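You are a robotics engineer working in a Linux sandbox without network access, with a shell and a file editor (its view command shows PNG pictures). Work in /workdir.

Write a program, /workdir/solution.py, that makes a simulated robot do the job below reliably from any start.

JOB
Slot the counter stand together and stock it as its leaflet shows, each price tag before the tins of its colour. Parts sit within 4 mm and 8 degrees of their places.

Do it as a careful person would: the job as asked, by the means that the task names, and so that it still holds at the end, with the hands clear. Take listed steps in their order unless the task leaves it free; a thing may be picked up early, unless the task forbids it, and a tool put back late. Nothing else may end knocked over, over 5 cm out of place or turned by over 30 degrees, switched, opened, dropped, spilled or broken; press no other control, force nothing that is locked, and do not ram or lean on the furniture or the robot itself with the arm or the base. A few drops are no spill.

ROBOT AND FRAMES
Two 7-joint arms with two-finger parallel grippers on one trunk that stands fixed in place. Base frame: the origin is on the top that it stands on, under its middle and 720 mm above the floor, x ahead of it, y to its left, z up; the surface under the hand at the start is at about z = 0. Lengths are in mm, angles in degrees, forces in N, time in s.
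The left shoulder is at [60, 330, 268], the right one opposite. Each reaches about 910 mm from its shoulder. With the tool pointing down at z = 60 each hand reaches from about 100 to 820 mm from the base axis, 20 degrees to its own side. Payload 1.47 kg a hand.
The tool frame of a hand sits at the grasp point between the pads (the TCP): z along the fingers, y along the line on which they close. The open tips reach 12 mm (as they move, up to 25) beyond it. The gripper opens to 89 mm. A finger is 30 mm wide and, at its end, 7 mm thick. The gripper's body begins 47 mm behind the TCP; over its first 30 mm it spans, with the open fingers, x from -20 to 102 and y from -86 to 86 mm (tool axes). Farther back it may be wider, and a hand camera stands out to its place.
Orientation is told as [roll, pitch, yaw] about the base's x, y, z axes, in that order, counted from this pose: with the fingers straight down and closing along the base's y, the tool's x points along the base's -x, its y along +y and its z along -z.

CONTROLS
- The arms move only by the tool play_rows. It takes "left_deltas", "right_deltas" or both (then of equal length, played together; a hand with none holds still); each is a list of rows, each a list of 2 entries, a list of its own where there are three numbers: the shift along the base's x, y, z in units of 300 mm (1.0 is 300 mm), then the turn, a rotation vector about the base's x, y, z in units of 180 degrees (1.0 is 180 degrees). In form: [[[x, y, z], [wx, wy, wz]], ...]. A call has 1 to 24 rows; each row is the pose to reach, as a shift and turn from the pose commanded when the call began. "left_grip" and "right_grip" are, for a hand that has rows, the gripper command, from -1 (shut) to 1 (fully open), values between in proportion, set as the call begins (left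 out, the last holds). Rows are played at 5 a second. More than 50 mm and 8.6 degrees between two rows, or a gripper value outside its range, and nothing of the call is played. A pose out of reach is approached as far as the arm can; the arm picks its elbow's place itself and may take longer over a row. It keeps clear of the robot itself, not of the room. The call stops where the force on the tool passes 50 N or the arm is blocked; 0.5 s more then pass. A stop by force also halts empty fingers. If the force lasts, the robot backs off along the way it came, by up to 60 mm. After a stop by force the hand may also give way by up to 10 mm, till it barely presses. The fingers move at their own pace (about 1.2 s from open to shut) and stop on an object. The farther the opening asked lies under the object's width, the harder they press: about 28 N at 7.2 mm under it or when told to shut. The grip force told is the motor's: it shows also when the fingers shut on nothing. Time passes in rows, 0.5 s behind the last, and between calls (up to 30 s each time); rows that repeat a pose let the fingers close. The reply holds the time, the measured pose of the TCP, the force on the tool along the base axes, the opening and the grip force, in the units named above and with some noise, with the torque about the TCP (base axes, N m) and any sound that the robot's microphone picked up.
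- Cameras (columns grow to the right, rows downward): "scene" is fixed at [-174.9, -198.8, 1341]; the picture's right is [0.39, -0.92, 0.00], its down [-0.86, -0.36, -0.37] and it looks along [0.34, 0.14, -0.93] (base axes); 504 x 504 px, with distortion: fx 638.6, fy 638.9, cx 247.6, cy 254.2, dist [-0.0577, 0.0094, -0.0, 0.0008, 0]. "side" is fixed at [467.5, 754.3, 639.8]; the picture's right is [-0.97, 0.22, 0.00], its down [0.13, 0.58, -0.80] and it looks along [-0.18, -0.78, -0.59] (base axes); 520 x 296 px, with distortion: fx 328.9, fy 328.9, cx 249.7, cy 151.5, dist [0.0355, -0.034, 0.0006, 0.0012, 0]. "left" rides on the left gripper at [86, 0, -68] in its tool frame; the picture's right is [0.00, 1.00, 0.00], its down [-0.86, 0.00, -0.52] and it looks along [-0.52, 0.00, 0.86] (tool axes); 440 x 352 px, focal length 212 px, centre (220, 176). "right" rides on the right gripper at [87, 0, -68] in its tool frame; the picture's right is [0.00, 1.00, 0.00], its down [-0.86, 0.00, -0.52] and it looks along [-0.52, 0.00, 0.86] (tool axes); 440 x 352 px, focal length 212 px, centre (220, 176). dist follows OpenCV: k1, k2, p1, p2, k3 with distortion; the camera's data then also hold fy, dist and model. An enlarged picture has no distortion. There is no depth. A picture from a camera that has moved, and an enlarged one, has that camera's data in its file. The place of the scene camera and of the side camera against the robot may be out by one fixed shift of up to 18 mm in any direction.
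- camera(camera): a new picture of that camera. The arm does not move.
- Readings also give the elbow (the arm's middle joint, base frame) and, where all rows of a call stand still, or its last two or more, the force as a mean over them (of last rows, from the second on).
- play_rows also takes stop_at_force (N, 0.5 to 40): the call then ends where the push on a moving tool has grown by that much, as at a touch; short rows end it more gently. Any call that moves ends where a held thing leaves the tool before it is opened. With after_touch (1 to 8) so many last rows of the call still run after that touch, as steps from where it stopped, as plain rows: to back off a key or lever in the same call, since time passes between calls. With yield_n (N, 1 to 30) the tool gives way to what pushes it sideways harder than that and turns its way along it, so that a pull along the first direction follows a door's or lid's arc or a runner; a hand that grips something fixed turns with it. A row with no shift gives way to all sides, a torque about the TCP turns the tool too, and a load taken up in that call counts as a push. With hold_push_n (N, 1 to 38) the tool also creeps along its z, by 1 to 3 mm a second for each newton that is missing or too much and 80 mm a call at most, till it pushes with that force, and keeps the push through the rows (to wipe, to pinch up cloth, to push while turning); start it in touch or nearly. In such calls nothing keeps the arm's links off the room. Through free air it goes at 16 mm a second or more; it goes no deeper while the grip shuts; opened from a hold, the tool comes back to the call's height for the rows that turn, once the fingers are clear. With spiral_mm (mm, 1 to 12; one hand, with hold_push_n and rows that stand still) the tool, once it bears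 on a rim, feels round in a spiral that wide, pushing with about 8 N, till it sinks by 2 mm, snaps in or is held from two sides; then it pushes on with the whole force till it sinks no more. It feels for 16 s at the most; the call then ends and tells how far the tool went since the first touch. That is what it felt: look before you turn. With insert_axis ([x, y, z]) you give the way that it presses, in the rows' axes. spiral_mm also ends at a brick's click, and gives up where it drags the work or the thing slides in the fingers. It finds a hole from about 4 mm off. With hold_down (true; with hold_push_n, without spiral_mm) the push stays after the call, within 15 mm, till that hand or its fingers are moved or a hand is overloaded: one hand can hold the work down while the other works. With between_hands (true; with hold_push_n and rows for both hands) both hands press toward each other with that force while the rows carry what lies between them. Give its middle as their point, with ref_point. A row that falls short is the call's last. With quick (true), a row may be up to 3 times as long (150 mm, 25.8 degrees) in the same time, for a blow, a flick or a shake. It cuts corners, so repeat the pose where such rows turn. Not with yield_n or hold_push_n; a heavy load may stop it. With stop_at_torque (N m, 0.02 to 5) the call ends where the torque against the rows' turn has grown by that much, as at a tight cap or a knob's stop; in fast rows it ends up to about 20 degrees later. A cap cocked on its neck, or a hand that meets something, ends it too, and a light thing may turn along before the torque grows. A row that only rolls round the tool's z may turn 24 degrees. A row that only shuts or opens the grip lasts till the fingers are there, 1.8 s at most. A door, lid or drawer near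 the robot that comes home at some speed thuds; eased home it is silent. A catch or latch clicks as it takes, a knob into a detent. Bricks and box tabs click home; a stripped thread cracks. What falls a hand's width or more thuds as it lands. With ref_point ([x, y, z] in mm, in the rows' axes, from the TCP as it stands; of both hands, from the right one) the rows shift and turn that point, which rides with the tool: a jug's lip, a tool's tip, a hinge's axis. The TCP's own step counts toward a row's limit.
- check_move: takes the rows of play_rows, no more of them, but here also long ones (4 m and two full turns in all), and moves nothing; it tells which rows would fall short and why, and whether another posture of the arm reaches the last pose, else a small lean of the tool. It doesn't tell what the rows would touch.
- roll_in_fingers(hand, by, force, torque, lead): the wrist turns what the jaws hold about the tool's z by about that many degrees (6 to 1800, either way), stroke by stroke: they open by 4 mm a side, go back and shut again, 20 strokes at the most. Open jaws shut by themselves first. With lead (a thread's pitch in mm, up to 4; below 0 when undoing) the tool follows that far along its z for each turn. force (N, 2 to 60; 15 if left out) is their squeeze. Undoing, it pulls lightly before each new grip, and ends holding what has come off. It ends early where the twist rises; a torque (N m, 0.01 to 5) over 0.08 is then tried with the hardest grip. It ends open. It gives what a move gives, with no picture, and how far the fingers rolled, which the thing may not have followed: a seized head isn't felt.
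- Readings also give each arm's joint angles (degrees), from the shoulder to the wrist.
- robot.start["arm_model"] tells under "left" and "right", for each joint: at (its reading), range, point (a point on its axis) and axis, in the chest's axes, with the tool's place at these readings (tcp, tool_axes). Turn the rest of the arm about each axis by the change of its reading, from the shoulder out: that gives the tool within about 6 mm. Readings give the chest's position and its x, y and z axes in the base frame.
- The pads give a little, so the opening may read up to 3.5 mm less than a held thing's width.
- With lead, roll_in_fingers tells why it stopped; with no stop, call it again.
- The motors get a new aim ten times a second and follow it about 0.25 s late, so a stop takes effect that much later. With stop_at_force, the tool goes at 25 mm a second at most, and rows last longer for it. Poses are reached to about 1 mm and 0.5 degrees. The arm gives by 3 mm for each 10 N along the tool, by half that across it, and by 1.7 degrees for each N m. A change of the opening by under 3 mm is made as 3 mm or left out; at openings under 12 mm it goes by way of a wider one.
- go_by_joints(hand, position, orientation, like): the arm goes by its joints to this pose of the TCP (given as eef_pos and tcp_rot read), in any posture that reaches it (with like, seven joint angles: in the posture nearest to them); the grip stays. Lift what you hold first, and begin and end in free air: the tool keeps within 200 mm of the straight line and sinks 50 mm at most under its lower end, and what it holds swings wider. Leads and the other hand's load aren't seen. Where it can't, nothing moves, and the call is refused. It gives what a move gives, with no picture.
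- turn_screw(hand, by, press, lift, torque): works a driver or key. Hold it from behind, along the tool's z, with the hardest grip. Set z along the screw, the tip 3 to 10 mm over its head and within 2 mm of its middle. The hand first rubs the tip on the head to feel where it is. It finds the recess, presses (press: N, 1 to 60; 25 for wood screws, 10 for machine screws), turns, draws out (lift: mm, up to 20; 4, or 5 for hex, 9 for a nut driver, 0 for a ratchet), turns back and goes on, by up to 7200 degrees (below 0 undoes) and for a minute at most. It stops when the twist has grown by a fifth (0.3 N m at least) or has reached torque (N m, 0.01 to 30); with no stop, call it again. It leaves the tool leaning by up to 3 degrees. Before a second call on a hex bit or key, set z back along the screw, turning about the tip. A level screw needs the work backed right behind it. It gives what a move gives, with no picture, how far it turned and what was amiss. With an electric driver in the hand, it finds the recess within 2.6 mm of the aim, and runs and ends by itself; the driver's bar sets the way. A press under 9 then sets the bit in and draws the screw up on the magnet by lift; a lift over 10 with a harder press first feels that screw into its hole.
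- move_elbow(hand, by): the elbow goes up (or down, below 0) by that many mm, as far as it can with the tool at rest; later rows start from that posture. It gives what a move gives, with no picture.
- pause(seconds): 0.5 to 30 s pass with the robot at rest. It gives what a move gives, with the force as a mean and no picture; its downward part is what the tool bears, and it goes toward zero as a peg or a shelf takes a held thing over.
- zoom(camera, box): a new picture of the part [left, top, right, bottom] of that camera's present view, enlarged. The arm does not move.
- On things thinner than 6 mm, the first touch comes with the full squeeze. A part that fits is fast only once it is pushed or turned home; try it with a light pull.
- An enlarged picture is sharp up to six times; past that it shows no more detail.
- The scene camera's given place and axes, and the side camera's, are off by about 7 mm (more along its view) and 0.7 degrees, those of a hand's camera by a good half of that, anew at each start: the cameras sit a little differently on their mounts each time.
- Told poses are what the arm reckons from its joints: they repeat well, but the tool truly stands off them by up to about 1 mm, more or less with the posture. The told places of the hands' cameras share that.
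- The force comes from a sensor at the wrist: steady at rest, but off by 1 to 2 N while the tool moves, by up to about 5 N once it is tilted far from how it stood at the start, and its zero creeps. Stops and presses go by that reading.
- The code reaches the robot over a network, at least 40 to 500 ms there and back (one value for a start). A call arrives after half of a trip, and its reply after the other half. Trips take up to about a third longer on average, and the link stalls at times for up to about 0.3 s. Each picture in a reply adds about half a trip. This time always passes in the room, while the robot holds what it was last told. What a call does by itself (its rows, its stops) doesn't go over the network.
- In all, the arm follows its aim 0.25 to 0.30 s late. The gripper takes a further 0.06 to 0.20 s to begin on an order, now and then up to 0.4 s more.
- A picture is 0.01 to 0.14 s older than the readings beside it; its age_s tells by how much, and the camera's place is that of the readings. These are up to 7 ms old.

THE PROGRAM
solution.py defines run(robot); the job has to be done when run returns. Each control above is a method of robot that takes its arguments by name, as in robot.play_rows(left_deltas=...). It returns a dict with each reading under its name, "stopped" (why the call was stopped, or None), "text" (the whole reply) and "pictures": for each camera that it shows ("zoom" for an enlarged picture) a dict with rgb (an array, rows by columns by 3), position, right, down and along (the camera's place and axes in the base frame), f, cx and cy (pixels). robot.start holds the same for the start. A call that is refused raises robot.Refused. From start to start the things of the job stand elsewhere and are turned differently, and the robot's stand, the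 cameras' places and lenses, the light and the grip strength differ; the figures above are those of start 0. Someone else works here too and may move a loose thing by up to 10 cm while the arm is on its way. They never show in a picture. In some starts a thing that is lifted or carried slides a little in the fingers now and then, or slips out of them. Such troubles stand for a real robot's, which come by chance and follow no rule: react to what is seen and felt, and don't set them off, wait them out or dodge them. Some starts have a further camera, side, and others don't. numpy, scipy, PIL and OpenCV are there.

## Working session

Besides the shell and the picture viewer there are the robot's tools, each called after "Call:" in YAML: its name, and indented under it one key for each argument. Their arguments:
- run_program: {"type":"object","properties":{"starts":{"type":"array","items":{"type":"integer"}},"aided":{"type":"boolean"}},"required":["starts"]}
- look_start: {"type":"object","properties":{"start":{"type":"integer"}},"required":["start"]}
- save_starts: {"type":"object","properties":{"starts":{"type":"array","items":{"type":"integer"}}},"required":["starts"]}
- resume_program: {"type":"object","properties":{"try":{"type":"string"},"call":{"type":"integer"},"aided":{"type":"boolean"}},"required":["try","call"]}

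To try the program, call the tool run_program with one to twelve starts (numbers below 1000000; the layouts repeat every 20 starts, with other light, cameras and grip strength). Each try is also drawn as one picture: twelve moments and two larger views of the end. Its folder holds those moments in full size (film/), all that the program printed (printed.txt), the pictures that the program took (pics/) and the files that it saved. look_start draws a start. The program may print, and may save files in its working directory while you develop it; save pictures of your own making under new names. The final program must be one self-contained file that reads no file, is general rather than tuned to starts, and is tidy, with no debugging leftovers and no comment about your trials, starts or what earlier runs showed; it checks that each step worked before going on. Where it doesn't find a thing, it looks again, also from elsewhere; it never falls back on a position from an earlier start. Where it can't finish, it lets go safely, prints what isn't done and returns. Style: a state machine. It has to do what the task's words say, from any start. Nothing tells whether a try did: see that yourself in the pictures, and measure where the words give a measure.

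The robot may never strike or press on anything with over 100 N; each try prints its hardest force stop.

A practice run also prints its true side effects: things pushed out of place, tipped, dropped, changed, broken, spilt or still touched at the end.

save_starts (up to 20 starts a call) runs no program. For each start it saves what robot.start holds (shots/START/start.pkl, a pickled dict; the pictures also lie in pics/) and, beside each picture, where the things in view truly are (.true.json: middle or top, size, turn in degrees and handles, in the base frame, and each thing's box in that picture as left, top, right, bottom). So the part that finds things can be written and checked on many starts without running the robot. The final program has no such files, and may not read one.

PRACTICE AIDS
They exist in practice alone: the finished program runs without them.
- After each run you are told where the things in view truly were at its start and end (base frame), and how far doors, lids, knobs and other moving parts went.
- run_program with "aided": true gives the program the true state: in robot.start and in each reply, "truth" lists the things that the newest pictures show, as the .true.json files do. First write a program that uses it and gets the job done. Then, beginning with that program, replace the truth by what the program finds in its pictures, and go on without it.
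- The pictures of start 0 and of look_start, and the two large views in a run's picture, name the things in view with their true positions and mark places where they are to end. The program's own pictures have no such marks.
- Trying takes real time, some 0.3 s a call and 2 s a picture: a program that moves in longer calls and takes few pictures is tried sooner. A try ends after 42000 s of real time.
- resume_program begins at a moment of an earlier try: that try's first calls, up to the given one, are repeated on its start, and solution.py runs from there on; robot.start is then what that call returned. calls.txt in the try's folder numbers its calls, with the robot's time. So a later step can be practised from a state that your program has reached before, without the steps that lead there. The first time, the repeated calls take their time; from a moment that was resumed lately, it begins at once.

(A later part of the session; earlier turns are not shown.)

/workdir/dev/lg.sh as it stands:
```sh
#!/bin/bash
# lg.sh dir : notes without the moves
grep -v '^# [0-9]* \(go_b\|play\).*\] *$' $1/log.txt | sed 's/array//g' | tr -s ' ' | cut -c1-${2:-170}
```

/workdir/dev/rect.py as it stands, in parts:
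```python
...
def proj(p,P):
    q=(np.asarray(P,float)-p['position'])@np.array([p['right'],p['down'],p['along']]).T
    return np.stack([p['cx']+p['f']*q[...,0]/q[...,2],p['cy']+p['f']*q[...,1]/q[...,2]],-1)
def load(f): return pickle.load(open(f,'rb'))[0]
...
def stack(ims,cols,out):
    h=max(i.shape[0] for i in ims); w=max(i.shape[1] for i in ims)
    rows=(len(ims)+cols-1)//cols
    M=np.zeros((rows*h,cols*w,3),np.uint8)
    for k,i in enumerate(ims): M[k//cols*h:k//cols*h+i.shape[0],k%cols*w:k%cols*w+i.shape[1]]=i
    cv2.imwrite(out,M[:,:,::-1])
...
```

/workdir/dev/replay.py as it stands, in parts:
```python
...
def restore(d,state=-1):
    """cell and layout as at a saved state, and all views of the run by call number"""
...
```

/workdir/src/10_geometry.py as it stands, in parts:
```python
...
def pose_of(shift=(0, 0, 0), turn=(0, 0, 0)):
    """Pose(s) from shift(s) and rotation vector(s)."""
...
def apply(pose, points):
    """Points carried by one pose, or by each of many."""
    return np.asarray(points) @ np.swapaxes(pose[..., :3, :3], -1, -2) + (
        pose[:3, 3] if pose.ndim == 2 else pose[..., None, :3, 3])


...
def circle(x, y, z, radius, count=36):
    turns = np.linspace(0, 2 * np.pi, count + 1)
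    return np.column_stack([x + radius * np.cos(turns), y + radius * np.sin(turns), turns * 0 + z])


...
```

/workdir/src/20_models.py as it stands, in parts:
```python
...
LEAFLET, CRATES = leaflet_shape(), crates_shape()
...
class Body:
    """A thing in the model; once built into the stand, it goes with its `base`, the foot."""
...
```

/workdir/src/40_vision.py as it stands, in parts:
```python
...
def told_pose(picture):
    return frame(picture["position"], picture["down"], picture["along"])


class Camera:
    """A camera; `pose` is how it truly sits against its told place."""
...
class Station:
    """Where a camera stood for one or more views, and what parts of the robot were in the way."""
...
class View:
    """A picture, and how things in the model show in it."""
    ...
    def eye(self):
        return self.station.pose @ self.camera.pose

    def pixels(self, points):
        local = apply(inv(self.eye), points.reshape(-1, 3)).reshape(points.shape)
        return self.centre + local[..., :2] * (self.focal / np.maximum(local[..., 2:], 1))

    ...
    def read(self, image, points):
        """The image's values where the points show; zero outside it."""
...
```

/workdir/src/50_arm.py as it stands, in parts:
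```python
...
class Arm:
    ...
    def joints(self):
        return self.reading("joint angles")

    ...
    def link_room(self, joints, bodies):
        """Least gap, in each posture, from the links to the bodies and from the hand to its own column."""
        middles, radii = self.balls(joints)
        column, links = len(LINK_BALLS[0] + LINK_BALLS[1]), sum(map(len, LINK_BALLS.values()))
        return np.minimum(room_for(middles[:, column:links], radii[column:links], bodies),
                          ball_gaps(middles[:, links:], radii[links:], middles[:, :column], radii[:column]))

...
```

Call:
run_program:
  starts: [30,34,31]

```text
start 30: the program ran to its end; ended at 129 s after 84 calls; force stops 0; side effects: none; picture: runs/011_start30/film.png
truly, at the start (base frame, mm): stand foot middle [352.0, 2.0, 27.0], turned -180.0 degrees; sloping side board middle [315.0, 290.0, 65.0], turned -90.0 degrees; sloping side board middle [359.0, 290.0, 65.0], turned -90.0 degrees; low front board middle [227.0, 290.0, 28.0], turned -90.0 degrees; middle board middle [271.0, 290.0, 32.0], turned -90.0 degrees; header board middle [403.0, 290.0, 86.0], turned -90.0 degrees; strawberry price tag middle [204.0, -291.0, 18.0], turned 91.0 degrees; strawberry wafer tin middle [287.0, -280.0, 52.0], turned -90.0 degrees; strawberry wafer tin middle [362.0, -356.0, 52.0], turned -90.0 degrees; pandan price tag middle [306.0, -137.0, 5.0], turned 174.0 degrees; pandan wafer tin middle [287.0, -356.0, 52.0], turned -90.0 degrees; pandan wafer tin middle [362.0, -204.0, 52.0], turned -90.0 degrees; vanilla price tag middle [238.0, -292.0, 18.0], turned 91.0 degrees; vanilla wafer tin middle [287.0, -204.0, 52.0], turned -90.0 degrees; vanilla wafer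 tin middle [362.0, -280.0, 52.0], turned -90.0 degrees; strawberry wafer multipack middle [501.0, -406.0, 257.0], turned 87.0 degrees
truly, at the end (base frame, mm): stand foot middle [352.0, 2.0, 27.0], turned -180.0 degrees; sloping side board middle [315.0, 290.0, 65.0], turned -90.0 degrees; sloping side board middle [359.0, 290.0, 65.0], turned -90.0 degrees; low front board middle [227.0, 290.0, 28.0], turned -90.0 degrees; middle board middle [271.0, 290.0, 32.0], turned -90.0 degrees; header board middle [403.0, 290.0, 86.0], turned -90.0 degrees; strawberry price tag middle [204.0, -291.0, 18.0], turned 91.0 degrees; strawberry wafer tin middle [287.0, -280.0, 52.0], turned -90.0 degrees; strawberry wafer tin middle [362.0, -356.0, 52.0], turned -90.0 degrees; pandan price tag middle [306.0, -137.0, 5.0], turned 174.0 degrees; pandan wafer tin middle [287.0, -356.0, 52.0], turned -90.0 degrees; pandan wafer tin middle [362.0, -204.0, 52.0], turned -90.0 degrees; vanilla price tag middle [238.0, -292.0, 18.0], turned 91.0 degrees; vanilla wafer tin middle [287.0, -204.0, 52.0], turned -90.0 degrees; vanilla wafer tin middle [362.0, -280.0, 52.0], turned -90.0 degrees; strawberry wafer multipack middle [502.0, -406.0, 257.0], turned 87.0 degrees

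start 34: the program ran to its end; ended at 152 s after 88 calls; force stops 0; side effects: crate is still touched; picture: runs/011_start34/film.png
truly, at the start (base frame, mm): stand foot middle [326.0, 8.0, 27.0], turned -84.0 degrees; sloping side board middle [316.0, 315.0, 65.0], turned -95.0 degrees; sloping side board middle [360.0, 311.0, 65.0], turned -95.0 degrees; low front board middle [229.0, 322.0, 28.0], turned -95.0 degrees; middle board middle [272.0, 318.0, 32.0], turned -95.0 degrees; header board middle [404.0, 307.0, 86.0], turned -95.0 degrees; strawberry price tag middle [205.0, -329.0, 17.0], turned -90.0 degrees; strawberry wafer tin middle [263.0, -278.0, 52.0], turned -128.0 degrees; strawberry wafer tin middle [362.0, -356.0, 52.0], turned -90.0 degrees; pandan price tag middle [220.0, -204.0, 26.0], turned -90.0 degrees; pandan wafer tin middle [287.0, -356.0, 52.0], turned -90.0 degrees; pandan wafer tin middle [362.0, -204.0, 52.0], turned -90.0 degrees; vanilla price tag middle [302.0, -192.0, 18.0], turned -89.0 degrees; vanilla wafer tin middle [260.0, -201.0, 52.0], turned 0.0 degrees; vanilla wafer tin middle [362.0, -280.0, 52.0], turned -90.0 degrees; strawberry wafer multipack middle [501.0, -406.0, 257.0], turned 87.0 degrees
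truly, at the end (base frame, mm): stand foot middle [326.0, 8.0, 27.0], turned -84.0 degrees; sloping side board middle [316.0, 315.0, 65.0], turned -95.0 degrees; sloping side board middle [360.0, 311.0, 65.0], turned -95.0 degrees; low front board middle [229.0, 322.0, 28.0], turned -95.0 degrees; middle board middle [272.0, 318.0, 32.0], turned -95.0 degrees; header board middle [404.0, 307.0, 86.0], turned -95.0 degrees; strawberry price tag middle [205.0, -329.0, 17.0], turned -90.0 degrees; strawberry wafer tin middle [263.0, -278.0, 52.0], turned -128.0 degrees; strawberry wafer tin middle [362.0, -356.0, 52.0], turned -90.0 degrees; pandan price tag middle [220.0, -204.0, 26.0], turned -90.0 degrees; pandan wafer tin middle [287.0, -356.0, 52.0], turned -90.0 degrees; pandan wafer tin middle [362.0, -204.0, 52.0], turned -90.0 degrees; vanilla price tag middle [302.0, -192.0, 18.0], turned -89.0 degrees; vanilla wafer tin middle [260.0, -201.0, 52.0], turned 0.0 degrees; vanilla wafer tin middle [362.0, -280.0, 52.0], turned -90.0 degrees; strawberry wafer multipack middle [502.0, -416.0, 257.0], turned 88.0 degrees
truly, parts that move: left full carton flap turns from 0 (shut) to 190 (open) degrees: 243 at the start, 243 to 243 on the way, 243 at the end

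start 31: the program ran to its end; ended at 277 s after 89 calls; force stops 0; side effects: none; picture: runs/011_start31/film.png
truly, at the start (base frame, mm): stand foot middle [322.0, 2.0, 27.0], turned 92.0 degrees; sloping side board middle [267.0, 329.0, 65.0], turned -93.0 degrees; sloping side board middle [310.0, 326.0, 65.0], turned -93.0 degrees; low front board middle [179.0, 334.0, 28.0], turned -93.0 degrees; middle board middle [223.0, 331.0, 32.0], turned -93.0 degrees; header board middle [354.0, 324.0, 86.0], turned -93.0 degrees; strawberry price tag middle [165.0, -358.0, 26.0], turned -89.0 degrees; strawberry wafer tin middle [230.0, -281.0, 52.0], turned -89.0 degrees; strawberry wafer tin middle [307.0, -355.0, 52.0], turned -89.0 degrees; pandan price tag middle [146.0, -138.0, 10.0], turned -128.0 degrees; pandan wafer tin middle [232.0, -357.0, 52.0], turned -89.0 degrees; pandan wafer tin middle [303.0, -203.0, 52.0], turned -89.0 degrees; vanilla price tag middle [163.0, -282.0, 26.0], turned -89.0 degrees; vanilla wafer tin middle [228.0, -205.0, 52.0], turned -89.0 degrees; vanilla wafer tin middle [305.0, -279.0, 52.0], turned -89.0 degrees; strawberry wafer multipack middle [454.0, -404.0, 257.0], turned 86.0 degrees
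truly, at the end (base frame, mm): stand foot middle [322.0, 2.0, 27.0], turned 92.0 degrees; sloping side board middle [267.0, 329.0, 65.0], turned -93.0 degrees; sloping side board middle [310.0, 326.0, 65.0], turned -93.0 degrees; low front board middle [179.0, 334.0, 28.0], turned -93.0 degrees; middle board middle [223.0, 331.0, 32.0], turned -93.0 degrees; header board middle [354.0, 324.0, 86.0], turned -93.0 degrees; strawberry price tag middle [165.0, -358.0, 26.0], turned -89.0 degrees; strawberry wafer tin middle [230.0, -281.0, 52.0], turned -89.0 degrees; strawberry wafer tin middle [307.0, -355.0, 52.0], turned -89.0 degrees; pandan price tag middle [146.0, -138.0, 10.0], turned -128.0 degrees; pandan wafer tin middle [232.0, -357.0, 52.0], turned -89.0 degrees; pandan wafer tin middle [303.0, -203.0, 52.0], turned -89.0 degrees; vanilla price tag middle [163.0, -282.0, 26.0], turned -89.0 degrees; vanilla wafer tin middle [228.0, -205.0, 52.0], turned -89.0 degrees; vanilla wafer tin middle [305.0, -279.0, 52.0], turned -89.0 degrees; strawberry wafer multipack middle [454.0, -404.0, 257.0], turned 86.0 degrees
Traceback (most recent call last):
  File "solution.py", line 1540, in run
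    try: _run(rec)
         ~~~~^^^^^
  File "solution.py", line 1500, in run
    lay.find_boards(); lay.find_goods()
                       ~~~~~~~~~~~~~~^^
  File "solution.py", line 1478, in find_goods
    raise Setback("the tins are not to be seen")
<run_path>.Setback: the tins are not to be seen
```

```bash
cd /workdir; for d in runs/011*; do echo $d; dev/lg.sh $d 130 | grep -v 'stand foot\|^#\|plan view'; done
```

```text
runs/011_start30
foot [ 351.9 1.6 0.1 0. 0. -179.4] ('scene', ([-0.6, 4.3, 2.7, -0.1, -0.1, 0.2])) ('right', ([ 4.2, -0.1, 6.3, -0.2, -0. , -0.3]))
search board rack 10 merit 0.44 [315.2 290.7 0. 0. 0. -89.9] [ 71. 54. 390.9] cpu 6.06
crates [ 458. -262. 0. 0. 0. -90.] leaflet [536.4 197.1 0. 0. 0. -88.7]
search header board 8 merit 0.59 [402.7 289.2 86.3 0.5 -0.3 -89.6] [76.8 81.8 97. ] cpu 2.78
search side board 8 merit 0.59 [360.3 293.5 65.3 4.2 -0.5 -87.7] [59. 90. 94.2] cpu 2.48
search side board 8 merit 0.55 [315.6 292.7 65.9 -0.1 -0.4 -89.5] [62.4 77.9 98. ] cpu 2.34
search middle board 8 merit 0.72 [272.3 288.8 33.7 -0.9 -0. -89.8] [ 92.8 84.8 100.8] cpu 2.11
search front board 8 merit 0.66 [229. 288.7 30. -0.8 -0. -89.8] [ 90.2 79.6 112.6] cpu 2.21
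search strawberry tin 10 merit 0.41 [ 363. -353.4 51.6 0.2 -0.4 -90. ] [ 72. 48.7 740.6] cpu 3.58
search pandan tin 10 merit 0.33 [ 363.2 -203.3 51.3 0.5 -0.4 -90. ] [ 87.2 33.5 957.3] cpu 3.66
search vanilla tin 10 merit 0.57 [ 287.6 -203.4 51.7 -0.5 -0.3 -90. ] [ 90.9 70.9 859.4] cpu 3.79
search strawberry tin 10 merit 0.48 [ 288.5 -280.5 50.8 0.4 -1.1 -90. ] [ 82.5 59.6 558.3] cpu 3.45
search pandan tin 10 merit 0.36 [ 288.8 -353.8 52.4 0.9 -0. -90. ] [ 88.6 33.3 392.7] cpu 3.29
search vanilla tin 10 merit 0.43 [ 362.3 -278.3 51.7 -0.1 -0.6 -90. ] [ 77.4 55.1 846.9] cpu 3.91
search strawberry tin 8 merit 0.60 [ 362.7 -355.5 49.6 -0.2 0.2 -90. ] [ 79.2 57. 270.8] cpu 2.61
search pandan tin 8 merit 0.34 [ 287.8 -355.6 49.4 0.2 0.4 -90. ] [ 83.5 33.5 195.8] cpu 2.21
search vanilla tin 8 merit 0.52 [ 362.8 -279.3 49.8 0.4 0.3 -90. ] [ 90.7 59.4 279.2] cpu 2.26
search strawberry tin 8 merit 0.45 [ 287.7 -279.7 50.1 0. 0. -90. ] [ 88.5 50. 325. ] cpu 2.11
search pandan tin 8 merit 0.34 [ 287.8 -355.6 49.4 0.2 0.4 -90. ] [ 85.3 33.5 191.7] cpu 2.03
search vanilla tin 8 merit 0.46 [ 287. -204.2 49.9 -0.5 -0. -90. ] [ 86.5 66.3 232.3] cpu 1.99
search tray 8 merit 0.58 [ 295.8 -280. 0. 0. 0. -89.8] [ 87.6 74.2 103.1] cpu 4.36
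search strawberry tag 8 merit 0.55 [ 204.3 -290.8 15.9 0.4 -0. 91.7] [85.4 70. 62.6] cpu 3.16
search pandan tag 8 merit 0.55 [ 306.3 -136.9 3.9 -90.9 0.3 -6.2] [93.6 60.5 66.9] cpu 3.58
search vanilla tag 8 merit 0.57 [ 237.5 -292.7 17.1 6. 1.9 91.3] [75.4 84.4 76.6] cpu 3.49
runs/011_start31
foot [322. 1.7 0.2 -0. 0. 92.3] ('scene', ([ 7.4, -9.9, 0.5, -1.2, -0.9, -0.6])) ('right', ([-1.6, -2.4, -0.9, 0. , -0. , -0. ])) 
search board rack 10 merit 0.46 [266.5 330.2 0. 0. 0. -93.6] [ 71.4 59.9 286.7] cpu 5.44
crates [ 416. -256. 0. 0. 0. -90.] leaflet [481.2 172.8 0. 0. 0. -94.5]
search header board 8 merit 0.70 [354.4 323.3 84.5 0.2 -0. -93.4] [96.2 84.1 94.3] cpu 2.62
search side board 8 merit 0.69 [310.5 326.1 64.1 0.3 0. -93.2] [90.2 88.3 97.8] cpu 2.38
search side board 8 merit 0.60 [266.5 328.8 64.3 0. 0.1 -93.3] [89.5 69.4 99.6] cpu 2.22
search middle board 8 merit 0.75 [222.2 331.4 31.1 -1.5 0.2 -93.4] [97.9 84. 88.1] cpu 2.11
search front board 8 merit 0.69 [178.6 333.7 27.5 -1.1 0.2 -93.5] [95.1 83.6 97.2] cpu 2.09
search strawberry tin 10 merit 0.33 [ 307.7 -355.9 49.5 0.2 -0.5 -90. ] [ 74.1 34.8 547.9] cpu 3.36
search pandan tin 10 merit 0.36 [ 304.6 -203.9 50.1 0.6 -0.9 -90. ] [ 89. 37.9 807.3] cpu 3.76
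search vanilla tin 10 merit 0.58 [ 228.6 -204.8 50.8 -0.3 -0.4 -90. ] [ 89.9 72.7 680.2] cpu 3.69
search strawberry tin 10 merit 0.50 [ 230.6 -281.1 50.5 -0.2 -0.5 -90. ] [ 91. 54.5 430.2] cpu 3.24
search pandan tin 10 merit 0.36 [ 304.6 -203.9 50.1 0.6 -0.9 -90. ] [ 89. 37.9 807.3] cpu 3.65
search vanilla tin 10 merit 0.40 [ 305.6 -279.7 50.4 0.2 -1. -90. ] [ 73. 47.1 605.2] cpu 3.51
search strawberry tin 11 merit 0.29 [ 307.5 -355.9 49.6 -0.1 -0.7 -90. ] [ 71.1 33.5 581.2] cpu 3.39
search pandan tin 11 merit 0.38 [ 304.5 -203.9 50.3 0.6 -0.9 -90. ] [ 89.2 40.5 934.4] cpu 3.94
search vanilla tin 11 merit 0.58 [ 228.7 -204.9 50.8 -0.3 -0.4 -90. ] [ 87.1 73.5 783.3] cpu 3.91
search strawberry tin 11 merit 0.50 [ 230.6 -281.1 50.5 -0.2 -0.5 -90. ] [ 91. 54.5 430.2] cpu 3.37
search pandan tin 11 merit 0.38 [ 304.5 -203.9 50.3 0.6 -0.9 -90. ] [ 89.2 40.5 934.4] cpu 4.06
search vanilla tin 11 merit 0.37 [ 305.8 -279.7 50.4 0.3 -1. -90. ] [ 69.7 43.4 667.7] cpu 4.08
search strawberry tin 12 merit 0.32 [ 307.7 -356.1 49.6 0. -0.7 -90. ] [ 74.2 37.6 706.2] cpu 4.42
search pandan tin 12 merit 0.36 [ 304.4 -203.8 50.2 0.3 -0.6 -90. ] [ 91.1 37.5 1060.4] cpu 4.27
search vanilla tin 12 merit 0.59 [ 228.8 -205. 50.7 -0.1 -0.4 -90. ] [ 88.1 73.8 852.1] cpu 4.49
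search strawberry tin 12 merit 0.49 [ 230.6 -281.3 50.5 -0.1 -0.6 -90. ] [ 92.1 52.1 556.2] cpu 3.90
search pandan tin 12 merit 0.36 [ 304.4 -203.8 50.2 0.3 -0.6 -90. ] [ 91.1 37.5 1060.4] cpu 4.15
search vanilla tin 12 merit 0.38 [ 305.8 -279.6 50.3 0.4 -0.7 -90. ] [ 72.8 45.3 795.8] cpu 4.48
search strawberry tin 13 merit 0.32 [ 307.7 -356.1 49.6 0. -0.7 -90. ] [ 74.2 37.6 706.2] cpu 4.58
search pandan tin 13 merit 0.36 [ 304.4 -203.8 50.2 0.3 -0.6 -90. ] [ 91.1 37.5 1060.4] cpu 4.37
search vanilla tin 13 merit 0.59 [ 228.8 -205. 50.7 -0.1 -0.4 -90. ] [ 88.1 73.8 852.1] cpu 4.59
search strawberry tin 13 merit 0.49 [ 230.6 -281.3 50.5 -0.1 -0.6 -90. ] [ 92.1 52.1 556.2] cpu 4.13
search pandan tin 13 merit 0.36 [ 304.4 -203.8 50.2 0.3 -0.6 -90. ] [ 91.1 37.5 1060.4] cpu 4.57
search vanilla tin 13 merit 0.38 [ 305.8 -279.6 50.3 0.4 -0.7 -90. ] [ 72.8 45.3 795.8] cpu 4.83
search strawberry tin 14 merit 0.32 [ 307.7 -356.1 49.6 0. -0.7 -90. ] [ 74.2 37.6 706.2] cpu 4.71
search pandan tin 14 merit 0.35 [ 231.8 -357.2 49.5 -0.7 0.1 -90. ] [ 90.5 34. 404.2] cpu 4.62
search vanilla tin 14 merit 0.61 [ 228.8 -205.1 50.7 -0.1 -0.5 -90. ] [ 89.4 74.4 896.9] cpu 4.82
search strawberry tin 14 merit 0.47 [ 230.7 -281.4 50.4 0. -0.6 -90. ] [ 92.5 51.7 621.9] cpu 4.33
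search pandan tin 14 merit 0.35 [ 231.8 -357.1 49.4 -0.8 0.2 -90. ] [ 89.4 34.1 404.2] cpu 4.63
search vanilla tin 14 merit 0.38 [ 305.9 -279.6 50.3 0.4 -0.7 -90. ] [ 73.4 46.1 896.9] cpu 5.03
search strawberry tin 15 merit 0.32 [ 307.7 -355.9 49.8 -0. -0.7 -90. ] [ 77.3 37. 826. ] cpu 5.05
search pandan tin 15 merit 0.33 [ 232. -357.4 49.4 -0.7 -0.2 -90. ] [ 90.1 30.1 472.9] cpu 4.86
search vanilla tin 15 merit 0.59 [ 228.8 -205.1 50.6 -0.1 -0.4 -90. ] [ 88.8 71.2 1020.8] cpu 5.18
search strawberry tin 15 merit 0.48 [ 230.6 -281.4 50.5 -0.2 -0.4 -90. ] [ 90.8 50.6 689.6] cpu 4.64
search pandan tin 15 merit 0.33 [ 232. -357.4 49.4 -0.7 -0.2 -90. ] [ 90.1 30.1 472.9] cpu 5.05
search vanilla tin 15 merit 0.39 [ 306. -279.3 50.4 0.6 -0.3 -90. ] [ 74.9 45.8 1004.2] cpu 5.58
search strawberry tin 16 merit 0.32 [ 307.7 -355.9 49.8 -0. -0.7 -90. ] [ 77.3 37. 826. ] cpu 5.67
search pandan tin 16 merit 0.33 [ 232. -357.4 49.4 -0.7 -0.2 -90. ] [ 90.1 30.1 472.9] cpu 5.48
search vanilla tin 16 merit 0.59 [ 228.8 -205.1 50.6 -0.1 -0.4 -90. ] [ 88.8 71.2 1020.8] cpu 5.77
search strawberry tin 16 merit 0.48 [ 230.6 -281.4 50.5 -0.2 -0.4 -90. ] [ 90.8 50.6 689.6] cpu 5.16
search pandan tin 16 merit 0.33 [ 232. -357.4 49.4 -0.7 -0.2 -90. ] [ 90.1 30.1 472.9] cpu 5.50
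search vanilla tin 16 merit 0.39 [ 306. -279.3 50.4 0.6 -0.3 -90. ] [ 74.9 45.8 1004.2] cpu 5.89
Traceback (most recent call last):
 File "solution.py", line 1540, in run
 try: _run(rec)
 ~~~~^^^^^
 File "solution.py", line 1500, in run
 lay.find_boards(); lay.find_goods()
 ~~~~~~~~~~~~~~^^
 File "solution.py", line 1478, in find_goods
 raise Setback("the tins are not to be seen")
<run_path>.Setback: the tins are not to be seen

runs/011_start34
foot [325.1 7.6 0.3 0. -0. -84. ] ('scene', ([-2.7, -8.7, 7.6, -0.4, -0.4, 1.2])) ('right', ([-0.8, -5.9, -3.8, -0.1, 0.3, -0. ]))
search board rack 10 merit 0.40 [315. 315.7 0. 0. 0. -94.9] [ 69.7 57.1 334.6] cpu 5.54
crates [ 470. -256. 0. 0. 0. -90.] leaflet [510.9 200.3 0. 0. 0. -79.2]
search header board 8 merit 0.69 [403.3 306.2 84.7 -0.1 -0. -94.6] [ 97.4 81.9 104.3] cpu 2.80
search side board 8 merit 0.66 [359.5 309.9 64.4 -0. 0. -94.5] [93. 85.6 82.9] cpu 2.85
search side board 8 merit 0.61 [315.8 313.5 64.3 -0.1 0.1 -94.6] [ 91.1 74.1 148. ] cpu 2.87
search middle board 8 merit 0.70 [272. 317.1 30.7 0.2 0. -94.8] [99.5 81.2 84.6] cpu 2.19
search front board 8 merit 0.65 [227.8 320.6 27.2 -1. -0. -94.8] [98.6 78.9 94.1] cpu 2.17
search strawberry tin 10 merit 0.36 [ 262.3 -278.8 50.4 0.1 -0.4 -90. ] [ 77.3 42.2 555.2] cpu 3.40
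search pandan tin 10 merit 0.38 [ 362. -204.7 50.3 0.2 -0.4 -90. ] [ 88.6 42.5 807.3] cpu 3.52
search vanilla tin 10 merit 0.57 [ 258.9 -201.8 50.8 -0.4 -0.8 -90. ] [ 88.3 71.9 657.3] cpu 3.45
search strawberry tin 10 merit 0.49 [ 262.4 -278.9 50.2 0.1 -0.3 -90. ] [ 89.4 56.7 441.7] cpu 3.19
search pandan tin 10 merit 0.39 [ 284.7 -356.1 53.7 0.1 0.1 -90. ] [ 72.8 42.8 387.5] cpu 3.37
search vanilla tin 10 merit 0.44 [ 362.2 -281. 50. 0.5 -0.5 -90. ] [ 74.2 53.7 678.1] cpu 3.65
search strawberry tin 8 merit 0.54 [ 260.6 -276.3 49. -0.9 -0.2 -90. ] [ 67.3 62.9 318.8] cpu 2.52
search pandan tin 8 merit 0.42 [ 285.5 -355.2 53.4 -0.4 0.3 -90. ] [ 84.1 54.3 313.5] cpu 2.34
search vanilla tin 8 merit 0.59 [ 258.3 -202.9 50.3 0.2 -1.1 -90. ] [ 65.7 69.9 325. ] cpu 2.70
search strawberry tin 8 merit 0.42 [ 363.5 -362. 45.9 0.6 -0.1 -90. ] [ 48.3 59.9 280.2] cpu 2.08
search pandan tin 8 merit 0.29 [ 360.7 -205. 51.4 0.3 -1.1 -90. ] [ 61.3 34.3 244.8] cpu 2.16
search vanilla tin 8 merit 0.51 [ 361.2 -278.2 50.5 -0.7 0. -90. ] [ 52.9 59. 196.9] cpu 2.16
search tray 8 merit 0.63 [ 293.9 -281.8 0. 0. 0. -89.8] [83.9 78.3 92.8] cpu 4.37
search strawberry tag 8 merit 0.64 [ 201.7 -341.9 1.5 47.2 5.2 90.7] [89.9 98.5 23.9] cpu 2.84
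search pandan tag 8 merit 0.33 [ 349. -179. 34.9 22.6 -18.6 85.4] [12.8 69.1 79.8] cpu 3.26
search vanilla tag 8 merit 0.57 [ 301.6 -193.7 15.2 -4.8 1.4 92.3] [75.4 78.4 99.5] cpu 4.26
```

```bash
cd /workdir && grep '^#' runs/011_start34/log.txt | tail -5 | tr -s ' ' | cut -c1-150; ls runs/011_start34/film | tr '\n' ' '; cat > dev/t8.py <<'E'
exec(open('/workdir/dev/replay.py').read())
cell,lay,V=restore('runs/011_start34')
ov=[V[k] for k in sorted(V)[:4]]+[v for v in V.values() if v.camera.name!='scene' and abs(v.focal-v.camera.whole.focal)<2]
print(len(ov),[v.eye[:3,3].round() for v in ov])
print(cell.arms['right'].link_room(cell.arms['right'].joints[None],[lay.crates]))
c2=Body('c',CRATES,'blue',pose_of((430,-250,0),-90*Z))
print(cell.arms['right'].link_room(cell.arms['right'].joints[None],[c2]))
def draw(v):
    im=cv2.resize((255*(v.rgb/255)**.6).astype(np.uint8),None,fx=1,fy=1)
    for b,col in ((lay.crates,(255,255,0)),(c2,(0,255,0))):
        for p in v.pixels(apply(b.pose,b.shape.dots)): cv2.circle(im,tuple(int(x) for x in np.clip(p,-99,999)),1,col,-1)
    return im
vs=ov[:4]+ov[4::2]+[cell.cameras['scene'].whole]+([cell.cameras['side'].whole] if 'side' in cell.cameras else [])
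stack([draw(v) for v in vs],4,'my/m.png')
E
python3 dev/t8.py
```

```text
# 68 go_b l t 103.50 [277.5 347.7 273.2] [ 11.3 -1.9 -96.6] F [0.7 0.1 0.4] gap 88.70 [-10 -66 0 158 5 78 73] 
# 73 go_b l t 109.40 [372.2 273.4 266.5] [ -16.5 -5.1 -160.5] F [0.4 0. 0.3] gap 88.70 [ 16 -20 1 129 -10 85 38] 
# 78 go_b r t 142.80 [ 282.1 -324.9 430.2] [ -1.6 -0.8 -127.4] F [ 0.2 -0.3 0.2] gap 88.70 [ 1 -42 0 118 0 106 -52] 
# 79 go_b r t 144.50 [ 263.9 -172.8 346.1] [ -3.8 -0.6 -80.6] F [-0.1 -0.1 -0.3] gap 88.70 [ 36 -40 0 131 1 92 -63] 
# 84 go_b r t 150.10 [ 313.4 -301.2 270.3] [ -13.5 -3.5 -174.2] F [-4.9 22.2 7.4] gap 88.70 [ -8 -41 2 144 14 83 -14] 
00_0s.png 01_11s.png 02_19s.png 03_33s.png 04_45s.png 05_56s.png 06_63s.png 07_74s.png 08_90s.png 09_109s.png 10_143s.png 11_152s.png 13 [array([  70., -126., 1083.]), array([  70., -126., 1083.]), array([  70., -126., 1083.]), array([  70., -126., 1083.]), array([ 299., -165.,  309.]), array([ 299., -165.,  309.]), array([116.,   7., 392.]), array([324., 202., 293.]), array([324., 202., 295.]), array([324., 202., 295.]), array([109.,   2., 396.]), array([ 295., -203.,  397.]), array([ 295., -203.,  397.])]
[40.]
[40.]
```

View /workdir/my/m.png

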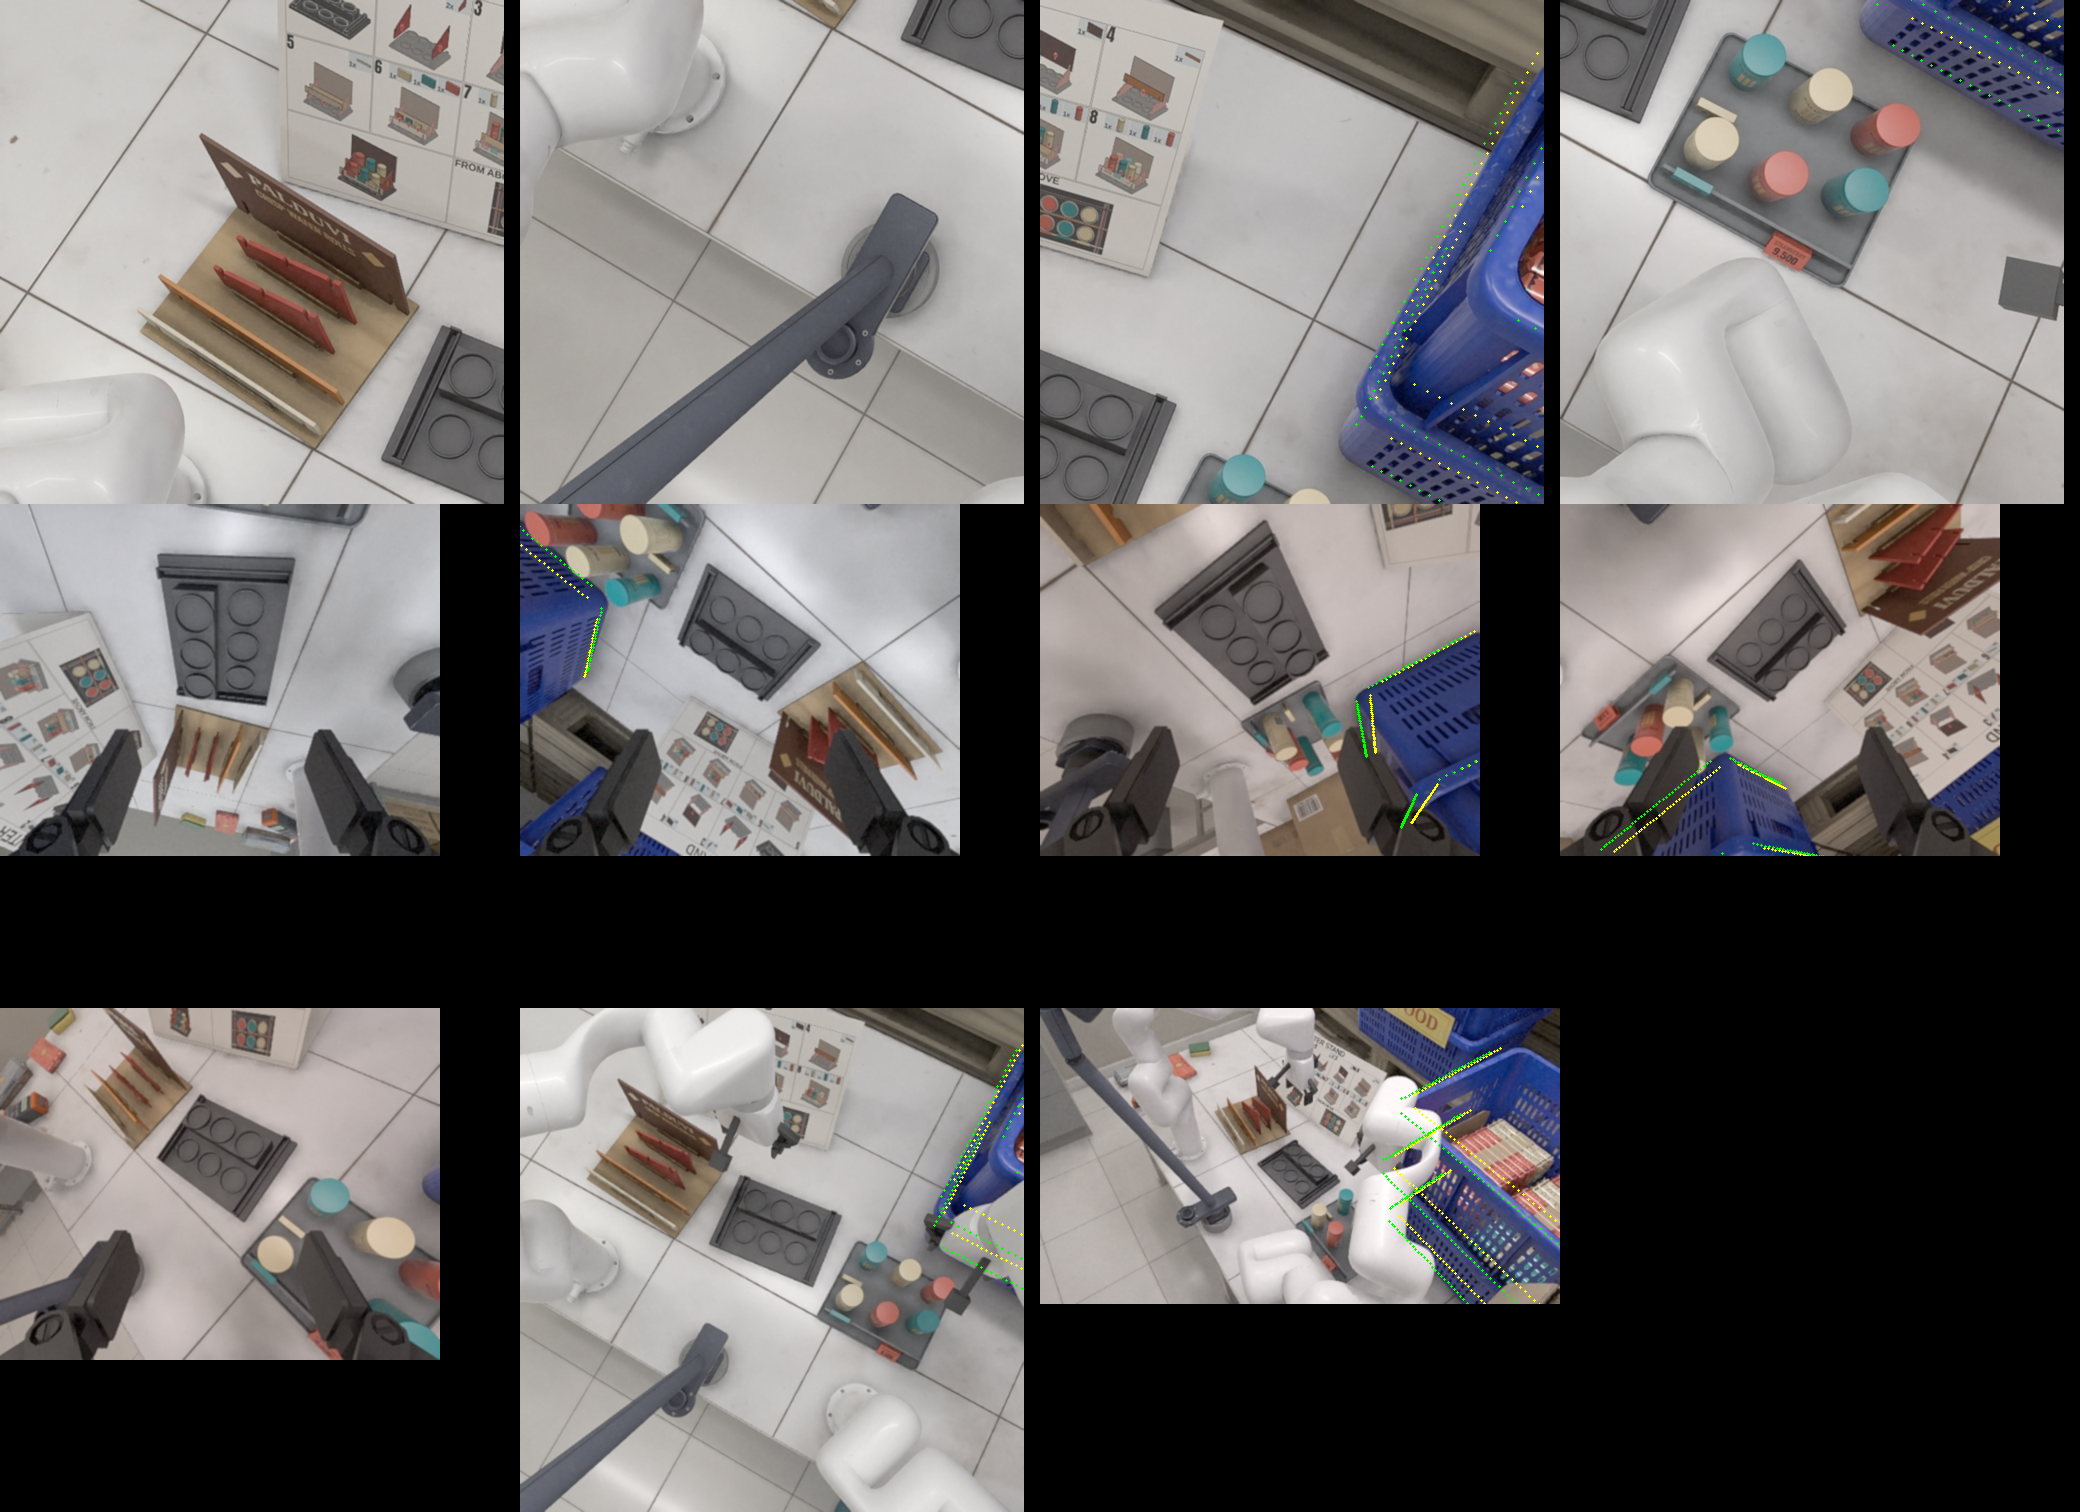

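```bash
cd /workdir && cat > dev/t8.py <<'E'
exec(open('/workdir/dev/replay.py').read())
from rect import load,drawbox
ims=[]
for n in ['e_l0','e_l1','e_l2','e_l3','e_l4','e_l5','e_l6','e_l7','e_r0','e_r1','e_r2','e_r3','e_scene','e_side']:
    p=load(f'runs/006_start0/{n}.pkl'); v=View(Station(Camera('x',p),told_pose(p)),p)
    px=v.pixels(np.array([[430,-250,476.],[430,-250,236]])); print(n,np.round(p['position']),px.round().ravel())
    if ((px[0]>0)&(px[0]<v.size)).all():
        im=cv2.resize((255*(v.rgb/255)**.6).astype(np.uint8),None,fx=1.3,fy=1.3)
        for q in v.pixels(apply(pose_of((430,-250,0),-90*Z),CRATES.dots)): cv2.circle(im,tuple(int(x) for x in np.clip(q*1.3,-99,999)),1,(0,255,0),-1)
        cv2.putText(im,n,(5,15),0,.6,(255,0,0),2); ims.append(im)
ims.append(cv2.resize(cv2.imread('runs/011_start34/film/11_152s.png')[:,:,::-1],None,fx=.8,fy=.8))
print([i.shape for i in ims])
stack(ims,3,'my/m.png')
E
python3 dev/t8.py
```

```text
e_l0 [ 61. 716. 548.] [361. 473. 323. 359.]
e_l1 [330. 159. 406.] [280. 317. 267. 181.]
e_l2 [176.  95. 406.] [248. 315. 242. 184.]
e_l3 [500. 154. 484.] [174. 340. 188. 203.]
e_l4 [387. 180. 373.] [1674.  902.  594.  197.]
e_l5 [385.  -2. 398.] [52753.   387.   681.   -52.]
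e_l6 [ 50. 300. 443.] [436. 408. 370. 268.]Traceback (most recent call last):
  File "/workdir/dev/t8.py", line 5, in <module>
    p=load(f'runs/006_start0/{n}.pkl'); v=View(Station(Camera('x',p),told_pose(p)),p)
  File "/workdir/dev/rect.py", line 5, in load
    def load(f): return pickle.load(open(f,'rb'))[0]
                                    ~~~~^^^^^^^^
FileNotFoundError: [Errno 2] No such file or directory: 'runs/006_start0/e_l7.pkl'
```

View /workdir/my/m.png

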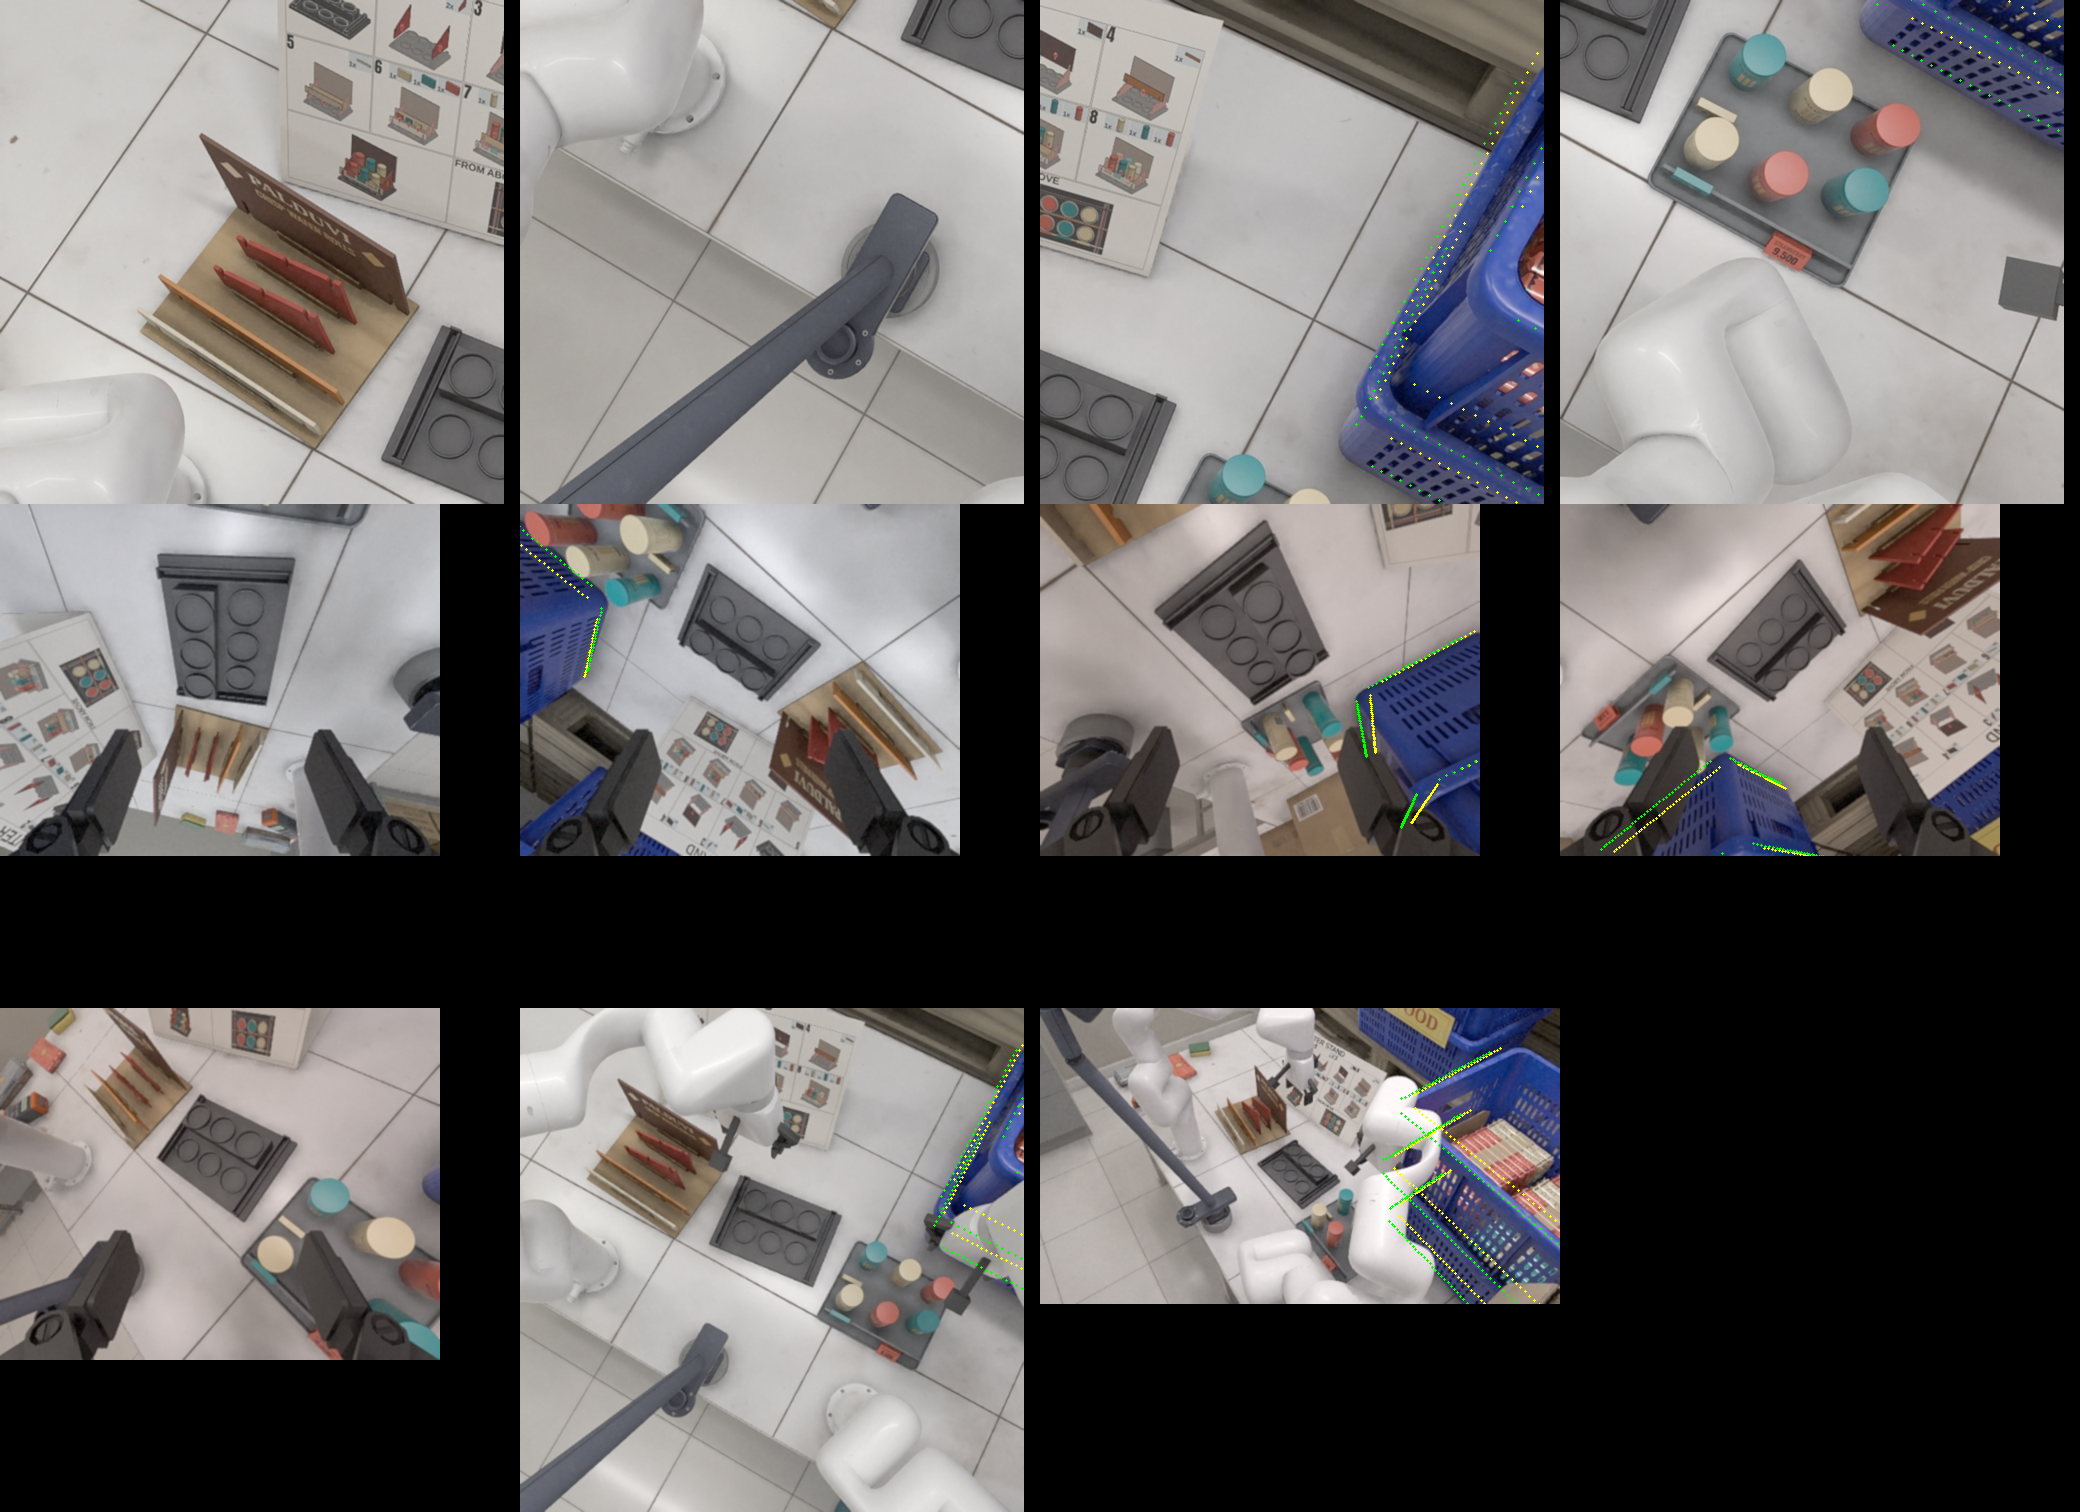

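```bash
cd /workdir && sed -i "s/'e_l7',//; s/if ((px\[0\]>0)&(px\[0\]<v.size)).all():/if n in ('e_l1','e_l2','e_l3','e_r0','e_r1'):/" dev/t8.py && python3 dev/t8.py | tail -7
```

```text
e_r0 [  61. -715.  548.] [-41. 430.  65. 275.]
e_r1 [ 331. -205.  505.] [-20786. -10370.     34.   -296.]
e_r2 [ 211. -102.  434.] [-579.  527.  -17.   94.]
e_r3 [ 228. -350.  642.] [313. 297. 267. 196.]
e_scene [-175. -199. 1341.] [427. 139. 394. 206.]
e_side [468. 754. 640.] [180. -17. 189.  67.]
[(458, 572, 3), (458, 572, 3), (458, 572, 3), (458, 572, 3), (458, 572, 3), (320, 512, 3)]
```

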